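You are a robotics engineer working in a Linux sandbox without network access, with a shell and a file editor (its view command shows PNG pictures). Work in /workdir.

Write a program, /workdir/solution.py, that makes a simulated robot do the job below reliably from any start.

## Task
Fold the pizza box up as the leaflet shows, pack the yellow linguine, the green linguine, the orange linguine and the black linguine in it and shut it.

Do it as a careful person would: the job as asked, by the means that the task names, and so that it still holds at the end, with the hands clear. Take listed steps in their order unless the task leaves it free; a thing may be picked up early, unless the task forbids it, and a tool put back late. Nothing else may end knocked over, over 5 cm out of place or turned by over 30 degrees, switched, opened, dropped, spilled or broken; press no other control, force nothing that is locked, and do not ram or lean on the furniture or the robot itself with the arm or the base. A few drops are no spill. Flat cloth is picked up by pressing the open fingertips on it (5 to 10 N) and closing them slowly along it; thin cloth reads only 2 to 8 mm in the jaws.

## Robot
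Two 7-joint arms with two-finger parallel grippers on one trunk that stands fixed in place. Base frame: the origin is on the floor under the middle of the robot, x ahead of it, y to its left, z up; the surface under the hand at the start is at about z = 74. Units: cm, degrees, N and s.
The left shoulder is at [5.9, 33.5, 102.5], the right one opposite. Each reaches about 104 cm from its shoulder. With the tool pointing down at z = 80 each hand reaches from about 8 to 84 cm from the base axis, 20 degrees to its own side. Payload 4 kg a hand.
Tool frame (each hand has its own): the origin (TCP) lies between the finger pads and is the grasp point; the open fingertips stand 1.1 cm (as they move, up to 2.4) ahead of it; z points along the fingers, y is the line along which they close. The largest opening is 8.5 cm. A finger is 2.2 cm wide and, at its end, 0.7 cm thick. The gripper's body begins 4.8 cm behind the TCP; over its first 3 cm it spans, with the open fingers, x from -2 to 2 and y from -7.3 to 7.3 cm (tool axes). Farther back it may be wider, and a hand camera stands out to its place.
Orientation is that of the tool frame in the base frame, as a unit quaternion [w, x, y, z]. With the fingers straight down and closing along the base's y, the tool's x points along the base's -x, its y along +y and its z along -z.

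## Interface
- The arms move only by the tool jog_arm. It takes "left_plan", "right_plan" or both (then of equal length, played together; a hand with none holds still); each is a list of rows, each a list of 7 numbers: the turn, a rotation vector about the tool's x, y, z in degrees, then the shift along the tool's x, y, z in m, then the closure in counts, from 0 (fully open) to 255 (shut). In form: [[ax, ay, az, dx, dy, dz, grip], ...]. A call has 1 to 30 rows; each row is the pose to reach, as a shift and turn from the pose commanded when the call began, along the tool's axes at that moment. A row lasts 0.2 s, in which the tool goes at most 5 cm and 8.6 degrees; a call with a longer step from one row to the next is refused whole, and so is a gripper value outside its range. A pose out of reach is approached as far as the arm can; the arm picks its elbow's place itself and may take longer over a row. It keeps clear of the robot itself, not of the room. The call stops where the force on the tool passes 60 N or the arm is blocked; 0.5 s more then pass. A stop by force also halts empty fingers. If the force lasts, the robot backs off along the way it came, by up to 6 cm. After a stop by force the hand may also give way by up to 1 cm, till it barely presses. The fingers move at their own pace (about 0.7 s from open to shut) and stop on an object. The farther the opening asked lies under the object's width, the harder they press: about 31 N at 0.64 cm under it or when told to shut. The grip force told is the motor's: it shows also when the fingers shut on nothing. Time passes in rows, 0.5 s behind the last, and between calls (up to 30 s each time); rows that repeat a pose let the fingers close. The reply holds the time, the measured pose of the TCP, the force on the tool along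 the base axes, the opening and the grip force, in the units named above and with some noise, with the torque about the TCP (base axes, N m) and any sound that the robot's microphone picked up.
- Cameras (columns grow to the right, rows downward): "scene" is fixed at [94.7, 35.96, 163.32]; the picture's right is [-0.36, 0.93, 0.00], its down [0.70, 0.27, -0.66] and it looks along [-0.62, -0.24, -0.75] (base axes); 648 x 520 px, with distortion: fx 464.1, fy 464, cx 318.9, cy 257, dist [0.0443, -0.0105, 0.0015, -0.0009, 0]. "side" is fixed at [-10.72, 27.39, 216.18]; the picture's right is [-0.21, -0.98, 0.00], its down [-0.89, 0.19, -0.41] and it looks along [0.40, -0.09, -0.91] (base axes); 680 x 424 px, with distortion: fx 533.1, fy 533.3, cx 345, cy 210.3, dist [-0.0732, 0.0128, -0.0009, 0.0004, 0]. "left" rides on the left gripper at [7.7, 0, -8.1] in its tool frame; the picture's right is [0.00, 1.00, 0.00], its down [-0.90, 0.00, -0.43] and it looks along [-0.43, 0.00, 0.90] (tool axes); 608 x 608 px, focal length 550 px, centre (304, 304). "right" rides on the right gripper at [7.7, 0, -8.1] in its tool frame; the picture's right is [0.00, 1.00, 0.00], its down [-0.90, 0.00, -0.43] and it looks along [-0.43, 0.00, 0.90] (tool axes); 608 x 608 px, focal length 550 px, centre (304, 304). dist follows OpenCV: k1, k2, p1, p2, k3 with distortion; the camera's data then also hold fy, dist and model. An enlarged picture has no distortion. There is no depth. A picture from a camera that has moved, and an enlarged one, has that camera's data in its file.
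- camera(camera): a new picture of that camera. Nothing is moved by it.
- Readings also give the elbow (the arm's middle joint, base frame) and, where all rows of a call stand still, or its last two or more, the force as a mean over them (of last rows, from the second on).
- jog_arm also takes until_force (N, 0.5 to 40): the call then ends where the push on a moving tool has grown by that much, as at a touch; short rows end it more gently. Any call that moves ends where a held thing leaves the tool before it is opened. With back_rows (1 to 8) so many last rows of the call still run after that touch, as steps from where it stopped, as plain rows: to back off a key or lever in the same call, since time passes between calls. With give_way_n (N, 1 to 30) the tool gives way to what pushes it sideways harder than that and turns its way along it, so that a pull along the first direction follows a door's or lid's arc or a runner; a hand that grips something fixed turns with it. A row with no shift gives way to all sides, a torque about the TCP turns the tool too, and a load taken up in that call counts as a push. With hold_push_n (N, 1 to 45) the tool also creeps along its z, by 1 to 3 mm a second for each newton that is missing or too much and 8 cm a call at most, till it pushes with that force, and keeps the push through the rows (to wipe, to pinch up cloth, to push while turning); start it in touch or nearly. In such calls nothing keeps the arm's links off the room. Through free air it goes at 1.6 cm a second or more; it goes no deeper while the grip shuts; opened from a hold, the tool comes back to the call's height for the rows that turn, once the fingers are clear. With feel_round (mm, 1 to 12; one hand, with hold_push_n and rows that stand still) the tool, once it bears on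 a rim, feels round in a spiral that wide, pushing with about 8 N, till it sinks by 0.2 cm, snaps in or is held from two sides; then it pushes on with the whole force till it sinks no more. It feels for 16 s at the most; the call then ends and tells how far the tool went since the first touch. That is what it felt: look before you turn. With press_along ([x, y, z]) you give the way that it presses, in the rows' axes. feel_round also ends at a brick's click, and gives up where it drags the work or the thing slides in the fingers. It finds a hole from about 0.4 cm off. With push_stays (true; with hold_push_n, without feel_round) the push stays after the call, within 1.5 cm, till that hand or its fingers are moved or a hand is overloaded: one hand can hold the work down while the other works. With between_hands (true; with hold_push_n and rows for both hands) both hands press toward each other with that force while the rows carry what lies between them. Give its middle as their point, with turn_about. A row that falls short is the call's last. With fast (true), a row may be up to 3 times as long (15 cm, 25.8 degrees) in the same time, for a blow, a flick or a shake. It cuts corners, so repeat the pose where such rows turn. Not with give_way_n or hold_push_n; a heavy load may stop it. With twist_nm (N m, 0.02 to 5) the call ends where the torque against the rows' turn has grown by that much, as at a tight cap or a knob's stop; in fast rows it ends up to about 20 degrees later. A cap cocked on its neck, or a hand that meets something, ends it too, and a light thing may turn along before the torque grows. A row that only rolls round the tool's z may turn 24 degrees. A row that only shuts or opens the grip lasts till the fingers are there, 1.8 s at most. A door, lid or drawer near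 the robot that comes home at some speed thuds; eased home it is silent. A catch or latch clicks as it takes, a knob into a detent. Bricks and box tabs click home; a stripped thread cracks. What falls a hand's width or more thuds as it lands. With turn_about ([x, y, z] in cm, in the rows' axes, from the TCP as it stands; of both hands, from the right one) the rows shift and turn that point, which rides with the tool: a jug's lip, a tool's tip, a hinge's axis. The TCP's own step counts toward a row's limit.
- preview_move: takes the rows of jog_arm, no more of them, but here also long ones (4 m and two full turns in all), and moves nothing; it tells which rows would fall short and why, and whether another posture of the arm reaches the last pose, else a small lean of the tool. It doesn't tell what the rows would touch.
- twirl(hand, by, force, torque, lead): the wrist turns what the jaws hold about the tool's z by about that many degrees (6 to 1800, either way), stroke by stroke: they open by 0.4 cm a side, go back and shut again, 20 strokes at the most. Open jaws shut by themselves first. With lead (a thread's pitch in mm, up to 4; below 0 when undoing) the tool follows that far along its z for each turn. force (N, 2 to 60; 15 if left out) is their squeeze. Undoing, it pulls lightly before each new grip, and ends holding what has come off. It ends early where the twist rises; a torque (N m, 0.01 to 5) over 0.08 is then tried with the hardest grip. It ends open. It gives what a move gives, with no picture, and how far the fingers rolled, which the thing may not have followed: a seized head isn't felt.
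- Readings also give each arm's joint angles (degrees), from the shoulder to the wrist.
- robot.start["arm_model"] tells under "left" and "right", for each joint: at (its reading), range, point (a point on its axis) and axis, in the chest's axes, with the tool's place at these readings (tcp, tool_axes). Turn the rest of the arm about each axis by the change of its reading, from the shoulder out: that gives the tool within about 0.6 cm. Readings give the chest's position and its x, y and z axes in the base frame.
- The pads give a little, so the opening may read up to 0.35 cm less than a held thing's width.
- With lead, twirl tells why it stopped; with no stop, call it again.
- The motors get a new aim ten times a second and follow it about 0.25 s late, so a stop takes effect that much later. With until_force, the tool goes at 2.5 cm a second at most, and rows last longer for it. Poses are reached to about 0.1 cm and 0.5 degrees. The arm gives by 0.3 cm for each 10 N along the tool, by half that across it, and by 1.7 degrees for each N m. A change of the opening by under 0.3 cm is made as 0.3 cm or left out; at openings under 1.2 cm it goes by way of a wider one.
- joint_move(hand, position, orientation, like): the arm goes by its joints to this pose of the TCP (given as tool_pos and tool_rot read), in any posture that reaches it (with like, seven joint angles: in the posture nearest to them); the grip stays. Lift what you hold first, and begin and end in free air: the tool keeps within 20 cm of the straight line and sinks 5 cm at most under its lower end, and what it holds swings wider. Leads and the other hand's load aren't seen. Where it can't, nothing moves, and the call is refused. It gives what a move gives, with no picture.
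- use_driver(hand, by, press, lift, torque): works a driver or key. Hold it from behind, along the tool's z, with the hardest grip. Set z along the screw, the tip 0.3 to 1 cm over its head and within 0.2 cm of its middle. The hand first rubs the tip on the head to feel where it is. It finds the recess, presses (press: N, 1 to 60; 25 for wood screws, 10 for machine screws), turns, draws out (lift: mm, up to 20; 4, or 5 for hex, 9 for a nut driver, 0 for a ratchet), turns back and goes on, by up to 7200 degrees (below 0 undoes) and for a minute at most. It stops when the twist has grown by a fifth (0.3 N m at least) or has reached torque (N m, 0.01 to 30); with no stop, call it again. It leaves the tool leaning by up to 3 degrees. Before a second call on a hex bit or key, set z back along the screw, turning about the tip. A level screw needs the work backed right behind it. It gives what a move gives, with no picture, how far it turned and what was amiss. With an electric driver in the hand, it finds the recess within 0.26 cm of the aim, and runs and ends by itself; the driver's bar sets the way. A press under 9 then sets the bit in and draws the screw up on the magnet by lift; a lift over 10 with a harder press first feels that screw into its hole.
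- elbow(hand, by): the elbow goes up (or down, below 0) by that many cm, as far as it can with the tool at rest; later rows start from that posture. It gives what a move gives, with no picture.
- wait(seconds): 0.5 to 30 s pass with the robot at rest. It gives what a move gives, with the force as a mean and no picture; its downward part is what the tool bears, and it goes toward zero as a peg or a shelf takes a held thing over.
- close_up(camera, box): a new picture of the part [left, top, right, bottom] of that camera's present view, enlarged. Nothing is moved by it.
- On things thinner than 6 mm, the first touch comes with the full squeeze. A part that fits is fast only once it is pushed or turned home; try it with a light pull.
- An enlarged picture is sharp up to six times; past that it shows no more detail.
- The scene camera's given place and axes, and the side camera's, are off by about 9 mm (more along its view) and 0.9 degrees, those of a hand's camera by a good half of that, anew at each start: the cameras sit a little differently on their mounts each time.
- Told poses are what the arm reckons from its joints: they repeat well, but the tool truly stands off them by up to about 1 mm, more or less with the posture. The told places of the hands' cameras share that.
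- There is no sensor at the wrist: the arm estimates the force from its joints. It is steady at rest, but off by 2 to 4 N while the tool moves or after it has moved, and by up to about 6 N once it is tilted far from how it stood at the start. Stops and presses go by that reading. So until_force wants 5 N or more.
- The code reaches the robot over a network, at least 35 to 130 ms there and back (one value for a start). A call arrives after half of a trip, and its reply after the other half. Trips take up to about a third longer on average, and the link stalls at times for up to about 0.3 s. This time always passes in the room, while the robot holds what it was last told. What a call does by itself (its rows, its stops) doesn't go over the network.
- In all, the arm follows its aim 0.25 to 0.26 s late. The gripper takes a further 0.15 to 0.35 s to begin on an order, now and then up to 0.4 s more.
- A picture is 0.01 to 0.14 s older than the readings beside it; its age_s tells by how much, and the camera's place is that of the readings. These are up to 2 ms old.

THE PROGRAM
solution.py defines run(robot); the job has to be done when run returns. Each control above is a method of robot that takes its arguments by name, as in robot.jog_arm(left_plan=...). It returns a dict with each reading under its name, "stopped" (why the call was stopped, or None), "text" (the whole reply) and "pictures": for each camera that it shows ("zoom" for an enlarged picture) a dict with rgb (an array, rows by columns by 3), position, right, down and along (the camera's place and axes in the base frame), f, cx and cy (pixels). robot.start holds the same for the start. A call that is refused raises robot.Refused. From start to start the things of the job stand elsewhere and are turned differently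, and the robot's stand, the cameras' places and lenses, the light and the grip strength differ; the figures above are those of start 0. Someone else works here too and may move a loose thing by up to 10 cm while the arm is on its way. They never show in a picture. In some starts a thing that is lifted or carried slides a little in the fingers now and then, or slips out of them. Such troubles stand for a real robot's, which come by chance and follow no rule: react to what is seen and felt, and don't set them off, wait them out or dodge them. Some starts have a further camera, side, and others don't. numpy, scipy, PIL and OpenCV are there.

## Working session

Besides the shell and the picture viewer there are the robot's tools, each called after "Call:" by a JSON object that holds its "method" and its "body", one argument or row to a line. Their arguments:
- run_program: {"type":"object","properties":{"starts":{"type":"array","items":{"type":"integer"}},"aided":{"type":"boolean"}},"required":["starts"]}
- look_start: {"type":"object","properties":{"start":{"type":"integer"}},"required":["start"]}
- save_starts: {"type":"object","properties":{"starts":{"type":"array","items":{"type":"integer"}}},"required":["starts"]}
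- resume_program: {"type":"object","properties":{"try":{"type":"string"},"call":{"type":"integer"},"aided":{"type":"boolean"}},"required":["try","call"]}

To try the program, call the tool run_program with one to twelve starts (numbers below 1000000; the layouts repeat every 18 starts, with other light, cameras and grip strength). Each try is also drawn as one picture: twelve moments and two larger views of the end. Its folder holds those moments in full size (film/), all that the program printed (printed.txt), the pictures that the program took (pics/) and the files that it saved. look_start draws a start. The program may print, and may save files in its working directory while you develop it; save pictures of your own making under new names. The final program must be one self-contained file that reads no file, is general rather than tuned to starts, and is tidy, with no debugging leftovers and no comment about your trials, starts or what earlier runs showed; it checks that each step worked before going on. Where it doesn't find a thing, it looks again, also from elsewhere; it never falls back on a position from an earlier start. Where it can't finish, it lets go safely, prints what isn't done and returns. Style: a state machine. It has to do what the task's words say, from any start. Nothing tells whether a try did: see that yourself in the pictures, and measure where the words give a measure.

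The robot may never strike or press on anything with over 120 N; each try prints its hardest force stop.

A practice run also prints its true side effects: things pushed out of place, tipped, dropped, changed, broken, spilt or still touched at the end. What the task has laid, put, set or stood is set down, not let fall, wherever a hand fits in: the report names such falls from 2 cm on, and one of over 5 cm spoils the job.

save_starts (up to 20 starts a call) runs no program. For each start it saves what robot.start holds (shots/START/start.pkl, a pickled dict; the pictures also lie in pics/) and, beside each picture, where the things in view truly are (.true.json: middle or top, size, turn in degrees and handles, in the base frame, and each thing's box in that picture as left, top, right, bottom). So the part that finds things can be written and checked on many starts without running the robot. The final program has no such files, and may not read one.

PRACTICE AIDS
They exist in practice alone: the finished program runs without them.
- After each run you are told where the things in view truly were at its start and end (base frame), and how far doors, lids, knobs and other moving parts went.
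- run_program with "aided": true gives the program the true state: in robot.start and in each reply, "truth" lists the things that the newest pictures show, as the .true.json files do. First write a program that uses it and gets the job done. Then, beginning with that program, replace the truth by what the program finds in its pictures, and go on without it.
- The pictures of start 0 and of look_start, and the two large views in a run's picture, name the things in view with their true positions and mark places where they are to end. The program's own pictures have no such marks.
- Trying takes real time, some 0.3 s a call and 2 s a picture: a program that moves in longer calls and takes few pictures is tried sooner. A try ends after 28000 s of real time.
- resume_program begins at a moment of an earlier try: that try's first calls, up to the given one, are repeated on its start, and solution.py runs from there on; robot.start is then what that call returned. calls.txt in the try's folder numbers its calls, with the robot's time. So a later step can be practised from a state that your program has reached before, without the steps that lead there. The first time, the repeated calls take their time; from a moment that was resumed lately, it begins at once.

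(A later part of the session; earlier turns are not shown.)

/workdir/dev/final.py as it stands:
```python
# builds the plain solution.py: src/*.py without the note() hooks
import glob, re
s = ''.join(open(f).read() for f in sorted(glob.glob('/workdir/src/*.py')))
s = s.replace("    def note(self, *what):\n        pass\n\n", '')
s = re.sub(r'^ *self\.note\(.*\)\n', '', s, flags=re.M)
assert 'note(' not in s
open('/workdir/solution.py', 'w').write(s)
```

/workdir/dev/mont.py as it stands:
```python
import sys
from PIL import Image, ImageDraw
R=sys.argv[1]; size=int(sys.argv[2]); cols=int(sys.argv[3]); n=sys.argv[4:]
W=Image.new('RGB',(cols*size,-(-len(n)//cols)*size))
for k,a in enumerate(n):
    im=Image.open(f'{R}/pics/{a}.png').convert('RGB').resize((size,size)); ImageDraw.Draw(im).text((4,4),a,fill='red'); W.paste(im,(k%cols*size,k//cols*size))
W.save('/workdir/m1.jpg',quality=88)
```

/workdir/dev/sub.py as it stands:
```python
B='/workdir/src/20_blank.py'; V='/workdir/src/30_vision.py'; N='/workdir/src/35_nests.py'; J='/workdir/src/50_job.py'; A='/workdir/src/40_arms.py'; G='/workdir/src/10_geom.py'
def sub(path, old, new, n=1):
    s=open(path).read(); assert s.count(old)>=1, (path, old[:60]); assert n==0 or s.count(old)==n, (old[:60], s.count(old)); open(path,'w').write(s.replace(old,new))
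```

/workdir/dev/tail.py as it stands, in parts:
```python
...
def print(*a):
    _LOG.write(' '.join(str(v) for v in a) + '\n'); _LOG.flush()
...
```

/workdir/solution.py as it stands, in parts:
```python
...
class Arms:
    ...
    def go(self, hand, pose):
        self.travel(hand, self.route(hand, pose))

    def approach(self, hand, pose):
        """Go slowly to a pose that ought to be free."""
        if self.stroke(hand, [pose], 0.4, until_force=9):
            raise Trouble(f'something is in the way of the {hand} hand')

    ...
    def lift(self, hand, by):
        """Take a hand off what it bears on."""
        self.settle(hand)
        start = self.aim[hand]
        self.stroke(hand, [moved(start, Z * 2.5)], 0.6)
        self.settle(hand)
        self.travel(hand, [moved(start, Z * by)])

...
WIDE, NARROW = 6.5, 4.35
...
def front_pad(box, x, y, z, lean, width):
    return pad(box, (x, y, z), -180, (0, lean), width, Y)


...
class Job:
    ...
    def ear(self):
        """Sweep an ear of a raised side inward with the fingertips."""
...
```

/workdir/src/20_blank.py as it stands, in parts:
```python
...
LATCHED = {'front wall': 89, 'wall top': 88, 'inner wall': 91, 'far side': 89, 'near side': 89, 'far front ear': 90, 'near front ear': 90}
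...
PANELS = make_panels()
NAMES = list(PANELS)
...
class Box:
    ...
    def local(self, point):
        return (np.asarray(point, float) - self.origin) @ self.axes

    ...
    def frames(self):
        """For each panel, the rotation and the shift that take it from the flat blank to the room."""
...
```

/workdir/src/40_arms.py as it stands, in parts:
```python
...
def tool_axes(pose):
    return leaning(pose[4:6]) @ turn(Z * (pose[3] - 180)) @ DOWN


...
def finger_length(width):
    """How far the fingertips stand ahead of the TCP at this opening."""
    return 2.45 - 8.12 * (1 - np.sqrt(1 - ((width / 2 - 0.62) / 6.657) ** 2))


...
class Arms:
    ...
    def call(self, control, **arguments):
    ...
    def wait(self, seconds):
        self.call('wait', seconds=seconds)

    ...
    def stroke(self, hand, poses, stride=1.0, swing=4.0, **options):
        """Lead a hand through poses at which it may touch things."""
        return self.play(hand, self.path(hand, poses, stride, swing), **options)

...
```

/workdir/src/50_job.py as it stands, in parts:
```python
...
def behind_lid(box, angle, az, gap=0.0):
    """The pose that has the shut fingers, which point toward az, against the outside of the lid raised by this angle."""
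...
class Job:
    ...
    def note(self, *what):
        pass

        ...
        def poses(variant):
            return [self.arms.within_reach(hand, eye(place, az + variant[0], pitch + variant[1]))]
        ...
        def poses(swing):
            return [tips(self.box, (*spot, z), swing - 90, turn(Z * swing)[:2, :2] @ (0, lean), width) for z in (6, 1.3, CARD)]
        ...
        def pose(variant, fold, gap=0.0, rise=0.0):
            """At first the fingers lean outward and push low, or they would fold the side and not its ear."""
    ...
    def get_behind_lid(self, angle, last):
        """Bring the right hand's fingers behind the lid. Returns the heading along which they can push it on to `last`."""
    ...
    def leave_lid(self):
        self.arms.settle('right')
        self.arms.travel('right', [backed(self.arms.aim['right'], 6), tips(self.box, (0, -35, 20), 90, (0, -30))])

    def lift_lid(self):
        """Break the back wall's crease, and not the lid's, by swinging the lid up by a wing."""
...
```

View /workdir/m1.jpg

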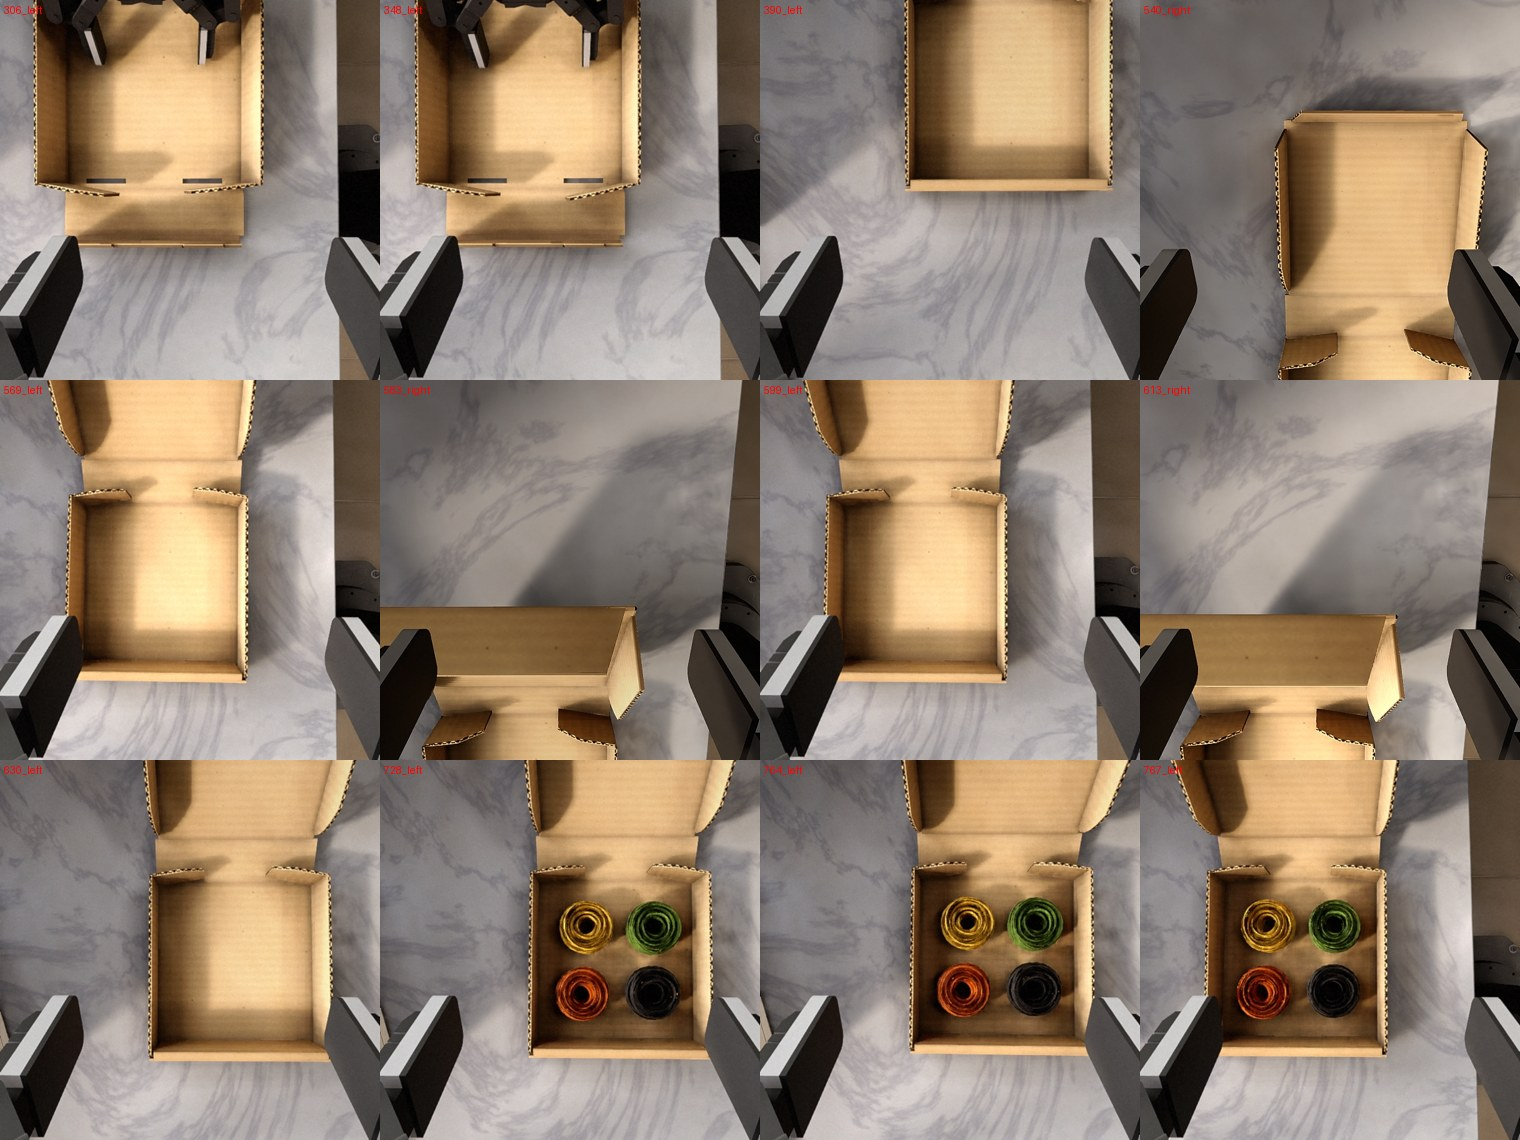

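```bash
cd /workdir && cat dev/m_p69.py | head -50; cat dev/build.sh
```

```text
FIRST, LAST = 'probe', 'done'
RESUME = dict(folds={**LATCHED, 'near back ear': 82, 'far back ear': 82, 'near wing': 83, 'far wing': 83, 'flap': 77, 'back wall': 25}, widths={'left': 4.35, 'right': 3}, holds={'left': 'floor, front half'})
RealJob = TheJob
class TheJob(RealJob):
    def probe(s):
        arms = s.arms
        print('J', np.round(arms.read('right_joint angles')), 'elbow', arms.read('right_elbow'), 'sh', arms.shoulder['right'], 'box', s.box.x, s.box.y, s.box.yaw)
        call = arms.call
        def logged(control, **a):
            r = call(control, **a); print('  ', control, np.round(arms.read('right_joint angles')), np.round(arms.pose('right'))); return r
        arms.call = logged
        try: s.get_behind_lid(14)
        except Trouble as e: print('T', e)
        return 'done'
#!/bin/bash
cd /workdir; cat src/*.py > solution.py
if [ -n "$1" ]; then cat dev/tail.py >> solution.py; for m in "$@"; do cat dev/m_$m.py >> solution.py; done; fi
python3 -m py_compile solution.py && wc -l solution.py
```

```bash
cd /workdir && cat dev/tail.py | cut -c1-200; cat dev/m_real.py | cut -c1-200
```

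```text
# ======================================================================== dev only
import pickle, traceback, builtins
_LOG = open('log.txt', 'w')
def print(*a):
    _LOG.write(' '.join(str(v) for v in a) + '\n'); _LOG.flush()
TRUTH_NAME = {n: n.replace('far', 'left').replace('near', 'right').replace('wing', 'lid wing').replace('flap', 'lid flap') for n in NAMES}
short = lambda n: ''.join(w[0] for w in n.split()).upper() + 'g' * ('wing' in n)
class DevJob(Job):
    def __init__(s, robot):
        s.true_folds = dict.fromkeys(NAMES, 0.0); s.things = {}; s.seen = {}; s.data = []; s.count = 0; s.true_nests = []; s.tb = None
        if 'arm_model' not in robot.start or FIRST != 'find':
            robot.start['arm_model'] = {h: dict(point=[None, [5.9, 33.5 * g, 0]], axis=[[0, 0, -g]] * 7, at=robot.start[h + '_joint angles']) for h, g in (('left', 1), ('right', -1))}
        super().__init__(robot)
        call = s.arms.call
        def wrapped(control, **a):
            r = call(control, **a); s.count += 1
            if r.get('stopped') and 'changed by as much' not in r['stopped'] and ('held thing' not in r['stopped'] or s.state == 'pack'): print('  STOP', r['stopped'][:230])
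            for ln in r['text'].split('\n'):
                if control == 'preview_move':
                    if 'every row' not in ln: print('  PREV', re.sub(r'row [\d, ]+\(', '(', ln)[:150])
                elif ('reach' in ln and control != 'elbow') or ln.startswith('heard'): print('  TXT', ln[:230])
            if 'truth' in r: s.take(r['truth'])
            return r
        s.arms.call = wrapped
        if 'truth' in robot.start: s.take(robot.start['truth'])
    def take(s, truth):
        s.seen = {t['name'][10:] or 'floor': t for t in truth if t['name'].startswith('pizza box')}
        for n in NAMES[1:]:
            if TRUTH_NAME[n] in s.seen: s.true_folds[n] = s.seen[TRUTH_NAME[n]]['now']
        s.true_nests = [t['centre'] for t in truth if t['name'] == 'linguine'] or s.true_nests
        A, B = [], []
        flat = Box(0, 0, 0, 0, s.true_folds); R, t = flat.frames()
        if 'floor' in s.seen: A.append((0, 0)); B.append(s.seen['floor']['centre'][:2])
        for n, p in (('front wall', (0, 8.65)), ('back wall', (0, -8.62)), ('far side', (8.15, 0.03)), ('near side', (-8.15, 0.03)), ('lid', (0, -12.93)), ('flap', (0, -29.17))):
            if TRUTH_NAME[n] in s.seen and (n not in ('lid', 'flap') or abs(s.true_folds['back wall']) + abs(s.true_folds['lid']) < 1): A.append(p); B.append(s.seen[TRUTH_NAME[n]]['pivot'][:2])
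        if len(A) >= 2 and np.ptp(np.array(A), axis=0).max() > 8:
            A, B = np.array(A, float), np.array(B, float); a, b = A - A.mean(0), B - B.mean(0)
            yaw = np.degrees(np.arctan2((a[:, 0] * b[:, 1] - a[:, 1] * b[:, 0]).sum(), (a * b).sum()))
            s.tb = Box(*(B.mean(0) - turn(Z * yaw)[:2, :2] @ A.mean(0)), yaw, 74, s.true_folds)
    def folds_text(s, folds):
        return ' '.join(f"{short(n)}={v:.0f}" for n, v in folds.items() if abs(v) > 1.5 and abs(v - s.shown.get(n, 0)) > 1.5)
    shown = {}
    def note(s, tag, *hands):
        o = f"{tag} #{s.count} t={s.arms.readings['time']:.0f} " + s.folds_text(s.true_folds); s.shown = dict(s.true_folds)
        for h in hands:
            p = s.arms.pose(h); tip = s.box.local(p[:3] + tool_axes(p)[:, 2] * finger_length(s.arms.width(h)))
            o += f" |{h[0]} {np.round(tip, 1).tolist()} F{np.round(s.arms.read(h + '_contact_force') @ s.box.axes).astype(int).tolist()} w{s.arms.width(h)} f{s.arms.readings[h + '_finger_force']:.0f}"
        print(o)
    def sync(s, n):
        if not AIDED: return
        for cam in ('scene', 'side'):
            if cam in s.arms.robot.start['pictures'] or cam == 'scene': s.arms.call('camera', camera=cam); break
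        for d in s.data[-n:]: d['true'] = (s.tb.x, s.tb.y, s.tb.yaw, 74, dict(s.true_folds))
    def view(s, hand):
        v = super().view(hand); pic = s.arms.readings['pictures'][hand]
        s.data.append(dict(pic=dict(pic, rgb=cv2.imencode('.png', pic['rgb'])[1]), hand=hand, w=s.arms.width(hand), tag=s.state, mount=s.mounts[hand].copy(),
                           prior=(s.box.x, s.box.y, s.box.yaw, s.box.z, dict(s.box.folds)), true=s.tb and (s.tb.x, s.tb.y, s.tb.yaw, 74, dict(s.true_folds)), nests=list(s.true_nests)))
        return v
    def resume(s):
        for cam in ('scene', 'left', 'right', 'scene'): s.arms.call('camera', camera=cam)
        s.true_folds.update(RESUME.get('folds', {}))
        s.box = Box(s.tb.x, s.tb.y, s.tb.yaw, 74, s.true_folds); s.holds.update(RESUME.get('holds', {}))
        for h, w in RESUME.get('widths', {}).items(): s.arms.aim[h][6] = w
        print('resume', np.round(s.arms.aim['left'], 1), np.round(s.arms.aim['right'], 1))
    def run(s):
        try:
            s.state = FIRST
            if FIRST != 'find': s.resume()
            while s.state != 'done' and s.state != LAST:
                print('==', s.state, f'#{s.count}', np.round([s.box.x, s.box.y, s.box.yaw], 1), )
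                try: s.state = getattr(s, s.state)()
                except Trouble as e:
                    print('TROUBLE', str(e)[:200], [f.name for f in traceback.extract_tb(e.__traceback__)][1:]); s.note('at', 'left', 'right')
                    print('   J', np.round(s.arms.read('left_joint angles')), np.round(s.arms.read('right_joint angles')))
                    s.state = 'recover'
                except GiveUp as e:
                    print('GIVEUP', e); s.state = 'finish'
        except Exception:
            print(''.join(l for l in traceback.format_exc().splitlines(True) if '^^' not in l)[-420:])
        finally:
            s.shown = {}; s.note('end')
            pickle.dump(s.data, open('looks.pkl', 'wb'))
def run(robot):
    global AIDED
    AIDED = 'truth' in robot.start
    np.set_printoptions(suppress=True, linewidth=200)
    TheJob(robot).run()
FIRST, LAST = 'find', 'done'
class TheJob(DevJob):
    def read_box(s, views):
        s.sync(len(views)); P = s.box
        s.data[-1].update(guesses=s.guesses, n=len(views))
        F = best_fit(s.box, views, s.guesses); B = F.box
        if F.sound: s.box = B
        o = f"{'look' if F.sound else 'UNSOUND'} {s.station} v{len(s.data) - 1} {F.found}/{F.expected} d{F.doubt:.3f} mv{B.gap(P):.1f} [" + ' '.join(f'{short(n)}={B.folds[n]:.0f}' for n in NAMES if ab
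        if AIDED:
            T = s.tb; at = vec(0, {'sides': -4, 'front': 8, 'lid': -23, 'tray': 0}[s.station], 0); e = T.local(B.world(at)) - at
            bad = [f'{short(n)} {B.folds[n]:.0f}/{s.true_folds[n]:.0f}' for n in NAMES if abs(B.folds[n] - s.true_folds[n]) > (6 if s.true_folds[n] > 60 else 12) and not (B.latched and s.true_folds['f
            o += f" {'ERR' if max(abs(e[0]), abs(e[1])) > 0.45 or bad else 'e'} {e[0]:.2f} {e[1]:.2f} {B.yaw - T.yaw:.1f} {' '.join(bad)}"
        s.note(o)
        return F.sound
    def read_tray(s, views):
        super().read_tray(views); print('tray', f'lid {s.box.lid_angle:.0f}', {c[0]: np.round(p, 1).tolist() for c, p in s.in_tray.items()})
```

```bash
cd /workdir && cat > dev/m_pfw.py <<'E'
FIRST, LAST = 'probe', 'done'
RESUME = dict(folds={}, widths={'left': 6.5, 'right': 8.5}, holds={'right': 'floor, from behind'})
RealJob = TheJob
class TheJob(RealJob):
    def probe(s):
        s.note('at', 'left', 'right')
        p = s.arms.pose('left'); ax = tool_axes(p)
        for g in (1, -1): print('finger', np.round(s.box.local(p[:3] + ax[:, 2] * finger_length(6.5) + g * ax[:, 1] * 3.25), 2))
        R, t = s.box.frames(); k = NAMES.index('near front ear')
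        print('ear', np.round(s.box.local(np.column_stack([PANELS['near front ear'].outline, [0.15] * 5]) @ R[k].T + t[k]), 1).tolist())
        return 'done'
E
dev/build.sh real pfw
```

```text
1831 solution.py
```

Call:
{"method": "resume_program", "body": {
  "try": "080_start640250",
  "call": 268,
  "aided": true
}}

```text
start 640250: the program ran to its end; ended at 441 s after 4 calls; force stops 0; side effects: pizza box is still touched; picture: runs/081_start640250/film.png
truly, at the start (base frame, cm): pizza box middle [51.5, -4.1, 74.1], turned -160.0 degrees; linguine middle [44.8, 21.7, 76.5], turned 12.0 degrees; pizza box inside top [51.6, -4.3, 74.3], turned -160.0 degrees; linguine middle [53.2, 23.4, 76.5], turned 82.0 degrees; linguine middle [42.9, 30.7, 76.5], turned 152.0 degrees; linguine middle [51.4, 32.4, 76.5], turned -138.0 degrees; pizza box right front ear middle [38.1, 2.8, 74.1], turned to -0.0 degrees (shut 90.0, open 0.0); pizza box right side middle [41.8, -7.6, 74.1], turned to 0.0 degrees (shut 90.0, open 0.0); press piston middle [60.5, 42.5, 75.4], turned 90.0 degrees; pasta nest board middle [48.1, 27.1, 74.5], turned -168.0 degrees; pizza box front wall middle [47.8, 6.1, 74.1], turned to -0.0 degrees (shut 90.0, open 0.0); thumb nut middle [68.5, 41.0, 77.3], turned 90.0 degrees; pizza box wall top middle [47.0, 8.4, 74.1], turned to -0.0 degrees (shut 90.0, open 0.0); thumb nut middle [68.5, 35.0, 77.3], turned 90.0 degrees; pizza box inner wall middle [46.2, 10.7, 74.1], turned to 0.0 degrees (shut 90.0, open 0.0); pizza box right back ear middle [45.5, -17.7, 74.1], turned to 0.0 degrees (shut 90.0, open 0.0)
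truly, at the end (base frame, cm): pizza box middle [45.6, -13.6, 74.1], turned 179.0 degrees; linguine middle [44.8, 21.7, 76.5], turned 12.0 degrees; pizza box inside top [45.6, -13.7, 74.3], turned 179.0 degrees; linguine middle [53.2, 23.4, 76.5], turned 82.0 degrees; linguine middle [42.9, 30.7, 76.5], turned 152.0 degrees; linguine middle [51.4, 32.4, 76.5], turned -138.0 degrees; pizza box inner wall middle [45.8, -0.1, 76.5], turned to 90.8 degrees (shut 90.0, open 0.0); pizza box right front ear middle [39.8, -4.6, 76.7], turned to 77.0 degrees (shut 90.0, open 0.0); pizza box wall top middle [45.8, -0.3, 74.3], turned to 1.5 degrees (shut 90.0, open 0.0); pizza box front wall middle [45.7, -2.7, 74.2], turned to 2.3 degrees (shut 90.0, open 0.0); pizza box back wall middle [45.5, -24.4, 74.2], turned to 0.5 degrees (shut 90.0, open 0.0); pizza box left back ear middle [51.8, -22.4, 76.8], turned to 80.9 degrees (shut 90.0, open 0.0); pizza box right back ear middle [39.3, -22.4, 76.7], turned to 76.2 degrees (shut 90.0, open 0.0); pizza box left side middle [54.3, -13.7, 76.2], turned to 75.7 degrees (shut 90.0, open 0.0); pizza box right side middle [37.1, -13.5, 76.3], turned to 80.1 degrees (shut 90.0, open 0.0); pizza box left front ear middle [51.8, -4.9, 76.9], turned to 80.6 degrees (shut 90.0, open 0.0)
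truly, parts that move: pizza box right front ear turns from 90 (shut) to 0 (open) degrees: -0 at the start, -5.9 to 143.2 on the way, 77 at the end; pizza box right side turns from 90 (shut) to 0 (open) degrees: 0 at the start, 0 to 137.2 on the way, 80.1 at the end; pizza box front wall turns from 90 (shut) to 0 (open) degrees: -0 at the start, -0.2 to 2.3 on the way, 2.3 at the end; pizza box wall top turns from 90 (shut) to 0 (open) degrees: -0 at the start, -0 to 11.4 on the way, 1.5 at the end; pizza box inner wall turns from 90 (shut) to 0 (open) degrees: 0 at the start, 0 to 154.8 on the way, 90.8 at the end; pizza box right back ear turns from 90 (shut) to 0 (open) degrees: 0 at the start, -5.8 to 133 on the way, 76.2 at the end; pizza box back wall turns from 90 (shut) to 0 (open) degrees: -0 at the start, -0 to 0.5 on the way, 0.5 at the end; pizza box right lid wing turns from 90 (shut) to 0 (open) degrees: 0 at the start, 0 to 0 on the way, 0 at the end
```

```bash
cd /workdir && cat runs/081*/log.txt; cat > dev/m_pbw.py <<'E'
FIRST, LAST = 'probe', 'done'
RESUME = dict(folds={**LATCHED}, widths={'left': 4.35, 'right': 8.5}, holds={'left': 'floor, front half'})
RealJob = TheJob
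class TheJob(RealJob):
    def probe(s):
        arms = s.arms; s.looked_from = 'lid'
        play = arms.play
        def logged(hand, poses, **o):
            touch = False
            for k in range(0, len(poses), 4 if s.fine else 99):
                touch = play(hand, poses[k:k + (4 if s.fine else 99)], **o)
                if s.fine: arms.call('camera', camera='scene'); s.note(f"BW {s.true_folds['back wall']:.0f} L {s.true_folds['lid']:.0f}", 'right')
                if touch: break
            return touch
        arms.play = logged; s.fine = False
        s.note('at', 'left'); s.lift_lid(); arms.call('camera', camera='scene'); s.note('lifted')
        az = s.get_behind_lid(14, 98); print('az', az); s.fine = True
        arms.stroke('right', [behind_lid(s.box, angle, az) for angle in (25, 40, 50, 60, 70, 80, 90, 98)], 1.5)
        s.fine = False; arms.wait(5)
        arms.stroke('right', [behind_lid(s.box, angle, az) for angle in (90, 75, 60, 45, 28)], 2.5, 6)
        s.leave_lid(); arms.call('camera', camera='scene'); s.note('left')
        return 'done'
E
dev/build.sh real pbw
```

```text
resume [  42.6   -1.2   79.2 -180.5   -0.3   10.7    6.5] [ 45.7 -17.3  75.6 -90.8  -0.6 -28.2   8.5]
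== probe #4 [ 45.6 -13.6  -0.7]
at #4 t=440 FS=76 NS=80 FFE=81 NFE=77 FBE=81 NBE=76 FW=2 IW=91 |l [-3.1,12.0,3.5] F[2,-1,0] w6.52 f0 |r [0.2,-3.1,0.7] F[-4,-2,40] w8.6 f2
finger [-3.07 15.22  2.89]
finger [-3.05  8.84  4.09]
ear [[-2.9, 9.6, 1.3], [-3.4, 9.6, 4.1], [-5.4, 9.2, 4.7], [-8.8, 8.3, 4.1], [-8.2, 8.4, 0.4]]
end #4 t=440 FS=76 NS=80 FFE=81 NFE=77 FBE=81 NBE=76 FW=2 IW=91
1842 solution.py
```

Call:
{"method": "resume_program", "body": {
  "try": "080_start640250",
  "call": 489,
  "aided": true
}}

```text
start 640250: the program ran to its end; ended at 844 s after 34 calls; force stops 0; side effects: pizza box is still touched; pizza box roll is still touched; picture: runs/082_start640250/film.png
truly, at the start (base frame, cm): pizza box middle [51.5, -4.1, 74.1], turned -160.0 degrees; linguine middle [44.8, 21.7, 76.5], turned 12.0 degrees; pizza box inside top [51.6, -4.3, 74.3], turned -160.0 degrees; linguine middle [53.2, 23.4, 76.5], turned 82.0 degrees; linguine middle [42.9, 30.7, 76.5], turned 152.0 degrees; linguine middle [51.4, 32.4, 76.5], turned -138.0 degrees; pizza box right front ear middle [38.1, 2.8, 74.1], turned to -0.0 degrees (shut 90.0, open 0.0); pizza box right side middle [41.8, -7.6, 74.1], turned to 0.0 degrees (shut 90.0, open 0.0); press piston middle [60.5, 42.5, 75.4], turned 90.0 degrees; pasta nest board middle [48.1, 27.1, 74.5], turned -168.0 degrees; pizza box front wall middle [47.8, 6.1, 74.1], turned to -0.0 degrees (shut 90.0, open 0.0); thumb nut middle [68.5, 41.0, 77.3], turned 90.0 degrees; pizza box wall top middle [47.0, 8.4, 74.1], turned to -0.0 degrees (shut 90.0, open 0.0); thumb nut middle [68.5, 35.0, 77.3], turned 90.0 degrees; pizza box inner wall middle [46.2, 10.7, 74.1], turned to 0.0 degrees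 (shut 90.0, open 0.0); pizza box right back ear middle [45.5, -17.7, 74.1], turned to 0.0 degrees (shut 90.0, open 0.0)
truly, at the end (base frame, cm): pizza box middle [46.8, -14.5, 74.1], turned 180.0 degrees; linguine middle [44.8, 21.7, 76.5], turned 12.0 degrees; pizza box inside top [46.8, -14.7, 74.3], turned 180.0 degrees; linguine middle [53.2, 23.4, 76.5], turned 82.0 degrees; linguine middle [42.9, 30.7, 76.5], turned 152.0 degrees; linguine middle [51.4, 32.4, 76.5], turned -138.0 degrees; pizza box inner wall middle [46.9, -6.5, 76.5], turned to 106.3 degrees (shut 90.0, open 0.0); pizza box front wall middle [46.9, -5.8, 76.3], turned to 89.6 degrees (shut 90.0, open 0.0); pizza box wall top middle [46.9, -6.2, 78.6], turned to 72.3 degrees (shut 90.0, open 0.0); pizza box left front ear middle [52.4, -6.2, 76.4], turned to 89.5 degrees (shut 90.0, open 0.0); pizza box left side middle [55.1, -14.5, 76.3], turned to 88.3 degrees (shut 90.0, open 0.0); pizza box right side middle [38.6, -14.5, 76.3], turned to 88.2 degrees (shut 90.0, open 0.0); pizza box left back ear middle [52.6, -23.1, 76.4], turned to 83.3 degrees (shut 90.0, open 0.0); pizza box right back ear middle [41.0, -23.1, 76.4], turned to 83.2 degrees (shut 90.0, open 0.0); pizza box back wall middle [46.8, -24.9, 75.5], turned to 38.4 degrees (shut 90.0, open 0.0); pizza box lid flap middle [46.8, -37.5, 89.5], turned to 78.5 degrees (shut 90.0, open 0.0)
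truly, parts that move: pizza box right front ear turns from 90 (shut) to 0 (open) degrees: -0 at the start, -0 to 95.1 on the way, 89.8 at the end; pizza box right side turns from 90 (shut) to 0 (open) degrees: 0 at the start, 0 to 89.7 on the way, 88.2 at the end; pizza box front wall turns from 90 (shut) to 0 (open) degrees: -0 at the start, -0 to 90.8 on the way, 89.6 at the end; pizza box wall top turns from 90 (shut) to 0 (open) degrees: -0 at the start, -0.1 to 94.5 on the way, 72.3 at the end; pizza box inner wall turns from 90 (shut) to 0 (open) degrees: 0 at the start, 0 to 125.6 on the way, 106.3 at the end; pizza box right back ear turns from 90 (shut) to 0 (open) degrees: 0 at the start, 0 to 83.2 on the way, 83.2 at the end; pizza box back wall turns from 90 (shut) to 0 (open) degrees: 0.5 at the start, -1.4 to 38.4 on the way, 38.4 at the end; pizza box left back ear turns from 90 (shut) to 0 (open) degrees: 80.9 at the start, 80.6 to 86 on the way, 83.3 at the end
```

```bash
cd /workdir && cp dev/sol_v3.py solution.py; cut -c1-220 runs/082*/log.txt
```

```text
resume [ 46.9 -10.9  76.6 -90.2  -0.1  45.1   4.4] [ 50.9 -39.1  94.5 -90.1   0.1  12.9   8.5]
== probe #4 [ 46.8 -14.6  -0.3]
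at #4 t=790 FS=89 NS=89 FFE=90 NFE=90 FBE=81 NBE=76 FW=89 WT=88 IW=91 FWg=85 |l [0.2,2.1,1.0] F[-1,3,25] w4.4 f3
wing pinched #8 t=799 WT=92 IW=87 F=78 |r [7.8,-19.1,1.6] F[3,2,1] w0.28 f26
lifted #10 t=808 FBE=86 WT=72 IW=106 L=8 |r [7.9,-12.7,9.8] F[1,-2,-3] w0.28 f25 |l [0.2,2.0,1.0] F[0,0,25] w4.4 f3
lifted #14 t=814 FBE=81 NBE=78 L=4
az 90
BW 22 L 8 #20 t=825 BW=22 L=8 NWg=84 |r [-0.0,-24.3,7.3] F[-1,1,-2] w0.0 f25
BW 22 L 12 #22 t=827 L=12 |r [-0.0,-22.0,11.1] F[0,1,-2] w0.0 f21
BW 22 L 12 #24 t=828  |r [0.0,-19.0,13.9] F[0,0,-3] w0.0 f24
BW 22 L 15 #26 t=830 L=15 |r [0.0,-15.5,16.0] F[-1,0,-2] w0.0 f21
BW 22 L 16 #28 t=831  |r [-0.0,-11.5,17.1] F[-2,0,0] w0.0 f20
BW 22 L 15 #30 t=833  |r [0.1,-7.6,17.4] F[-1,1,0] w0.0 f21
left #34 t=844 FBE=83 NBE=83 BW=38 L=5
end #34 t=844 FS=88 NS=88 FFE=90 NFE=90 FBE=83 NBE=83 FW=90 WT=72 IW=106 BW=38 L=5 FWg=85 NWg=84 F=78
```

```bash
cd /workdir && grep -n "def front_wall" -A24 src/50_job.py | cut -c1-170
```

```text
554:    def front_wall(self):
555-        """Raise the front wall, roll the inner wall down over the ears, and press its tabs into the slots."""
556-        self.count_try('latching the front wall')
557-        self.get_ready('floor, from behind', 'front')
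558-        arms, x = self.arms, -3.5
559-        if self.box.folds['front wall'] < 30:
560-            lift = [(15.2, 7, 10), (15.2, 0.8, 10), (15.2, 0.15, 10), (12.9, 0.15, 10), (12.8, 1, 10), (12.5, 2, 10), (11.9, 3, 12), (11.4, 3, 18)]
561-        else:
562-            lift = [(13.8, 7, 28), (13.8, 1.8, 28), (12, 2.2, 28)]
563-        path = [front_pad(self.box, x, *p, WIDE) for p in (*lift, (10, 3.6, 28), (8.8, 4, 35))]
564-        arms.go('left', path[0])
565-        arms.approach('left', path[1])
566-        self.expect([LATCHED] + [{'front wall': angle, 'wall top': top, 'inner wall': 86} for angle in (0, 20, 40, 56) for top in (0, 30)], 'front')
567-        clicks = arms.clicks
568-        try:
569-            arms.stroke('left', path[2:], 0.5)
570-            self.note('raised', 'left')
571-            arms.stroke('left', [front_pad(self.box, x, 8.8, 4, 35, 3.7)] * 4)
572-            for y, z, lean in ((5.6, 4.6, 25), (5.7, 3.6, 18), (6, 2.8, 10), (6.5, 2.2, 5), (7.1, 1.6, 0), (7.7, 1.1, 0), (8.3, 0.9, 0)):
573-                width = (8.85 - y) / np.cos(np.radians(lean))
574-                arms.stroke('left', [front_pad(self.box, x, 8.85, z - width * np.sin(np.radians(lean)), lean, width)] * 3, 0.5)
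575-            self.note('rolled', 'left')
576-            if 0.7 < arms.width('left') < 2.5:
577-                self.press_tabs_home(x)
578-        finally:
```

```bash
cd /workdir && PYTHONPATH=dev python3 - <<'E'
from sub import *
sub(J, """        path = [front_pad(self.box, x, *p, WIDE) for p in (*lift, (10, 3.6, 28), (8.8, 4, 35))]
        arms.go('left', path[0])
        arms.approach('left', path[1])
""", """        # The jaws come down wide open, so that the inner finger passes inside the ear.
        over, near = (front_pad(self.box, x, *p, 7.8) for p in lift[:2])
        path = [front_pad(self.box, x, *p, WIDE) for p in (*lift[1:], (10, 3.6, 28), (8.8, 4, 35))]
        arms.go('left', over)
        arms.approach('left', near)
        arms.stroke('left', path[:1] * 3)
""")
sub(J, """            arms.stroke('left', path[2:], 0.5)
            self.note('raised', 'left')""", """            arms.stroke('left', path[1:], 0.5)
            self.note('raised', 'left')""")
E
python3 dev/final.py && diff dev/sol_v3.py solution.py; cp solution.py dev/sol_v4.py
python3 -c "
import random
random.seed(5)
print([random.randrange(12,50000)*18+l for l in (8,4,5,12,14,15,16,17,2,8,0,3)])"
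```

```text
1396,1398c1396,1401
<         path = [front_pad(self.box, x, *p, WIDE) for p in (*lift, (10, 3.6, 28), (8.8, 4, 35))]
<         arms.go('left', path[0])
<         arms.approach('left', path[1])
---
>         # The jaws come down wide open, so that the inner finger passes inside the ear.
>         over, near = (front_pad(self.box, x, *p, 7.8) for p in lift[:2])
>         path = [front_pad(self.box, x, *p, WIDE) for p in (*lift[1:], (10, 3.6, 28), (8.8, 4, 35))]
>         arms.go('left', over)
>         arms.approach('left', near)
>         arms.stroke('left', path[:1] * 3)
1402c1405
<             arms.stroke('left', path[2:], 0.5)
---
>             arms.stroke('left', path[1:], 0.5)
[735020, 301540, 875255, 423156, 814712, 873033, 769390, 625481, 34418, 549494, 293994, 765777]
```

Call:
{"method": "run_program", "body": {
  "starts": [735020,301540,875255,423156,814712,873033,769390,625481,34418,549494,293994,765777]
}}

```text
start 735020: the program ran to its end; ended at 1054 s after 659 calls; force stops 0; side effects: none; picture: runs/083_start735020/film.png
truly, at the start (base frame, cm): pizza box middle [51.5, -4.1, 74.1], turned -160.0 degrees; linguine middle [44.8, 21.7, 76.5], turned 12.0 degrees; pizza box inside top [51.6, -4.3, 74.3], turned -160.0 degrees; linguine middle [53.2, 23.4, 76.5], turned 82.0 degrees; linguine middle [42.9, 30.7, 76.5], turned 152.0 degrees; linguine middle [51.4, 32.4, 76.5], turned -138.0 degrees; pasta nest board middle [48.1, 27.1, 74.5], turned -168.0 degrees; press piston middle [60.5, 42.5, 75.4], turned 90.0 degrees; thumb nut middle [68.5, 35.0, 77.3], turned 90.0 degrees; thumb nut middle [68.5, 41.0, 77.3], turned 90.0 degrees; pizza box back wall middle [55.2, -14.3, 74.1], turned to -0.0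 degrees (shut 90.0, open 0.0); pizza box left side middle [61.2, -0.6, 74.1], turned to 0.0 degrees (shut 90.0, open 0.0); pizza box left back ear middle [64.8, -10.7, 74.1], turned to 0.0 degrees (shut 90.0, open 0.0); pizza box right side middle [41.8, -7.6, 74.1], turned to 0.0 degrees (shut 90.0, open 0.0); pizza box right back ear middle [45.5, -17.7, 74.1], turned to 0.0 degrees (shut 90.0, open 0.0); press spindle middle [75.5, 38.0, 78.2], turned 90.0 degrees
truly, at the end (base frame, cm): pizza box middle [46.6, -13.9, 74.1], turned 179.0 degrees; linguine middle [49.9, -17.4, 75.8], turned 3.0 degrees; pizza box inside top [46.6, -14.1, 74.3], turned 179.0 degrees; linguine middle [43.2, -17.5, 75.8], turned 81.0 degrees; linguine middle [49.9, -10.8, 75.8], turned 141.0 degrees; linguine middle [43.2, -10.8, 75.8], turned -139.0 degrees; pizza box lid middle [46.6, -14.5, 78.1], turned to 93.5 degrees (shut 90.0, open 0.0); pizza box wall top middle [46.8, -5.6, 78.5], turned to 85.2 degrees (shut 90.0, open 0.0); pizza box right lid wing middle [38.9, -14.2, 76.5], turned to 87.5 degrees (shut 90.0, open 0.0); pizza box right side middle [38.5, -13.8, 76.3], turned to 89.5 degrees (shut 90.0, open 0.0); pizza box right front ear middle [41.3, -5.5, 76.3], turned to 89.5 degrees (shut 90.0, open 0.0); pizza box inner wall middle [46.7, -5.9, 76.4], turned to 95.3 degrees (shut 90.0, open 0.0); pizza box lid flap middle [46.7, -6.3, 76.1], turned to 84.6 degrees (shut 90.0, open 0.0); pizza box front wall middle [46.8, -5.3, 76.3], turned to 89.4 degrees (shut 90.0, open 0.0); pizza box left front ear middle [52.2, -5.7, 76.3], turned to 89.5 degrees (shut 90.0, open 0.0); pizza box right back ear middle [40.8, -22.2, 76.3], turned to 89.4 degrees (shut 90.0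, open 0.0)
truly, parts that move: pizza box back wall turns from 90 (shut) to 0 (open) degrees: -0 at the start, -1.5 to 33.1 on the way, 32.6 at the end; pizza box left side turns from 90 (shut) to 0 (open) degrees: 0 at the start, 0 to 135 on the way, 89.5 at the end; pizza box left back ear turns from 90 (shut) to 0 (open) degrees: 0 at the start, -1.4 to 142.1 on the way, 90.9 at the end; pizza box right side turns from 90 (shut) to 0 (open) degrees: 0 at the start, 0 to 135.4 on the way, 89.5 at the end; pizza box right back ear turns from 90 (shut) to 0 (open) degrees: 0 at the start, -2.1 to 133.7 on the way, 89.4 at the end; pizza box inner wall turns from 90 (shut) to 0 (open) degrees: 0 at the start, 0 to 154.9 on the way, 95.3 at the end; pizza box left front ear turns from 90 (shut) to 0 (open) degrees: -0 at the start, -1.4 to 140.3 on the way, 89.5 at the end; pizza box wall top turns from 90 (shut) to 0 (open) degrees: -0 at the start, -0.1 to 94.6 on the way, 85.2 at the end
the box is folded up, packed and shut

start 301540: the program ran to its end; ended at 1039 s after 637 calls; force stops 0; side effects: none; picture: runs/083_start301540/film.png
truly, at the start (base frame, cm): pizza box middle [37.6, -21.1, 74.1], turned 163.0 degrees; linguine middle [46.2, 17.3, 76.5], turned -133.0 degrees; pizza box inside top [37.5, -21.3, 74.3], turned 163.0 degrees; linguine middle [40.4, 10.9, 76.5], turned -63.0 degrees; linguine middle [52.9, 11.1, 76.5], turned 7.0 degrees; linguine middle [47.1, 4.7, 76.5], turned 77.0 degrees; thumb nut middle [63.5, 25.0, 77.3], turned 90.0 degrees; pasta nest board middle [46.7, 11.0, 74.5], turned 47.0 degrees; press piston middle [55.5, 32.5, 75.4], turned 90.0 degrees; thumb nut middle [63.5, 31.0,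 77.3], turned 90.0 degrees; pizza box left side middle [47.4, -24.2, 74.1], turned to 0.0 degrees (shut 90.0, open 0.0); pizza box left back ear middle [44.2, -34.4, 74.1], turned to 0.0 degrees (shut 90.0, open 0.0); press spindle middle [70.5, 28.0, 78.2], turned 90.0 degrees; pizza box back wall middle [34.4, -31.4, 74.1], turned to -0.0 degrees (shut 90.0, open 0.0); pizza box left front ear middle [50.7, -13.6, 74.1], turned to -0.0 degrees (shut 90.0, open 0.0); press parts block middle [70.5, 28.0, 75.8], turned -90.0 degrees
truly, at the end (base frame, cm): pizza box middle [42.7, -24.0, 74.1], turned -179.0 degrees; pizza box inside top [42.7, -24.1, 74.3], turned -179.0 degrees; linguine middle [39.4, -27.5, 75.8], turned -62.0 degrees; linguine middle [39.2, -20.9, 75.8], turned 78.0 degrees; pizza box lid middle [42.7, -24.5, 78.1], turned to 92.3 degrees (shut 90.0, open 0.0); pizza box wall top middle [42.6, -15.6, 78.5], turned to 89.5 degrees (shut 90.0, open 0.0); pizza box right lid wing middle [34.9, -24.3, 76.5], turned to 87.5 degrees (shut 90.0, open 0.0); pizza box right side middle [34.5, -24.1, 76.3], turned to 89.3 degrees (shut 90.0, open 0.0); pizza box right front ear middle [37.1, -15.7, 76.3], turned to 89.5 degrees (shut 90.0, open 0.0); pizza box inner wall middle [42.6, -16.0, 76.3], turned to 89.6 degrees (shut 90.0, open 0.0); pizza box lid flap middle [42.6, -16.3, 76.1], turned to 87.9 degrees (shut 90.0, open 0.0); pizza box front wall middle [42.6, -15.3, 76.3], turned to 89.3 degrees (shut 90.0, open 0.0); pizza box left front ear middle [48.0, -15.5, 76.3], turned to 89.5 degrees (shut 90.0, open 0.0); pizza box right back ear middle [37.1, -32.4, 76.3], turned to 89.5 degrees (shut 90.0, open 0.0); pizza box left lid wing middle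 [50.5, -24.1, 76.5], turned to 87.5 degrees (shut 90.0, open 0.0); pizza box back wall middle [42.8, -32.6, 76.3], turned to 89.9 degrees (shut 90.0, open 0.0)
truly, parts that move: pizza box left side turns from 90 (shut) to 0 (open) degrees: 0 at the start, 0 to 135.6 on the way, 89.3 at the end; pizza box left back ear turns from 90 (shut) to 0 (open) degrees: 0 at the start, -2.5 to 142.7 on the way, 89.5 at the end; pizza box back wall turns from 90 (shut) to 0 (open) degrees: -0 at the start, -1.2 to 89.9 on the way, 89.9 at the end; pizza box left front ear turns from 90 (shut) to 0 (open) degrees: -0 at the start, -2.5 to 142.3 on the way, 89.5 at the end; pizza box inner wall turns from 90 (shut) to 0 (open) degrees: 0 at the start, 0 to 154.8 on the way, 89.6 at the end; pizza box front wall turns from 90 (shut) to 0 (open) degrees: -0 at the start, -0.3 to 91.9 on the way, 89.3 at the end; pizza box wall top turns from 90 (shut) to 0 (open) degrees: -0 at the start, -0 to 93.7 on the way, 89.5 at the end; pizza box left lid wing turns from 90 (shut) to 0 (open) degrees: 0 at the start, 0 to 143.8 on the way, 87.5 at the end
the box is folded up, packed and shut

start 875255: the program ran to its end; ended at 978 s after 609 calls; force stops 0; side effects: none; picture: runs/083_start875255/film.png
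truly, at the start (base frame, cm): pizza box middle [62.4, -21.8, 74.1], turned 157.0 degrees; linguine middle [59.4, 15.5, 76.5], turned -167.0 degrees; pizza box inside top [62.4, -22.0, 74.3], turned 157.0 degrees; linguine middle [51.0, 13.5, 76.5], turned -97.0 degrees; linguine middle [61.5, 6.5, 76.5], turned -27.0 degrees; linguine middle [53.1, 4.6, 76.5], turned 43.0 degrees; pizza box right back ear middle [48.8, -27.8, 74.1], turned to 0.0 degrees (shut 90.0, open 0.0); pizza box right side middle [52.9, -17.8, 74.1], turned to 0.0 degrees (shut 90.0, open 0.0); pasta nest board middle [56.2, 10.0, 74.5], turned 13.0 degrees; pizza box back wall middle [58.2, -31.8, 74.1], turned to -0.0 degrees (shut 90.0, open 0.0); pizza box right lid wing middle [45.5, -38.0, 74.1], turned to 0.0 degrees (shut 90.0, open 0.0); pizza box right front ear middle [57.2, -7.7, 74.1], turned to -0.0 degrees (shut 90.0, open 0.0); pizza box lid middle [54.2, -41.3, 74.1], turned to 0.0 degrees (shut 90.0, open 0.0); press piston middle [65.5, 32.5, 75.4], turned 90.0 degrees; thumb nut middle [73.5, 25.0, 77.3], turned 90.0 degrees; pizza box front wall middle [66.6, -11.9, 74.1], turned to -0.0 degrees (shut 90.0, open 0.0)
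truly, at the end (base frame, cm): pizza box middle [51.4, -23.7, 74.1], turned -180.0 degrees; linguine middle [54.9, -27.1, 75.8], turned 179.0 degrees; pizza box inside top [51.4, -23.8, 74.3], turned -180.0 degrees; linguine middle [48.1, -27.0, 75.8], turned -96.0 degrees; linguine middle [54.9, -20.3, 75.8], turned -42.0 degrees; linguine middle [48.0, -20.4, 75.8], turned 43.0 degrees; pizza box wall top middle [51.3, -15.3, 78.5], turned to 90.5 degrees (shut 90.0, open 0.0); pizza box lid middle [51.4, -24.2, 78.1], turned to 92.3 degrees (shut 90.0, open 0.0); pizza box front wall middle [51.3, -15.0, 76.3], turned to 89.3 degrees (shut 90.0, open 0.0); pizza box inner wall middle [51.3, -15.7, 76.3], turned to 88.5 degrees (shut 90.0, open 0.0); pizza box lid flap middle [51.3, -16.0, 76.1], turned to 87.9 degrees (shut 90.0, open 0.0); pizza box right front ear middle [45.9, -15.3, 76.3], turned to 89.5 degrees (shut 90.0, open 0.0); pizza box left front ear middle [56.8, -15.3, 76.3], turned to 89.5 degrees (shut 90.0, open 0.0); pizza box right lid wing middle [43.6, -24.0, 76.5], turned to 87.5 degrees (shut 90.0, open 0.0); pizza box right side middle [43.2, -23.7, 76.3], turned to 89.3 degrees (shut 90.0, open 0.0); pizza box left lid wing middle [59.1, -23.9, 76.5], turned to 87.5 degrees (shut 90.0, open 0.0)
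truly, parts that move: pizza box right back ear turns from 90 (shut) to 0 (open) degrees: 0 at the start, -0.5 to 141.8 on the way, 89.5 at the end; pizza box right side turns from 90 (shut) to 0 (open) degrees: 0 at the start, 0 to 134.4 on the way, 89.3 at the end; pizza box back wall turns from 90 (shut) to 0 (open) degrees: -0 at the start, -1.2 to 40.7 on the way, 39.7 at the end; pizza box right lid wing turns from 90 (shut) to 0 (open) degrees: 0 at the start, 0 to 142.5 on the way, 87.5 at the end; pizza box right front ear turns from 90 (shut) to 0 (open) degrees: -0 at the start, -0.5 to 140.7 on the way, 89.5 at the end; pizza box lid turns from 90 (shut) to 0 (open) degrees: 0 at the start, -0.4 to 92.3 on the way, 92.3 at the end; pizza box front wall turns from 90 (shut) to 0 (open) degrees: -0 at the start, -0.2 to 92 on the way, 89.3 at the end; pizza box lid flap turns from 90 (shut) to 0 (open) degrees: 0 at the start, 0 to 136.4 on the way, 87.9 at the end
the box is folded up, packed and shut

start 423156: the program ran to its end; ended at 1082 s after 640 calls; force stops 0; side effects: none; picture: runs/083_start423156/film.png
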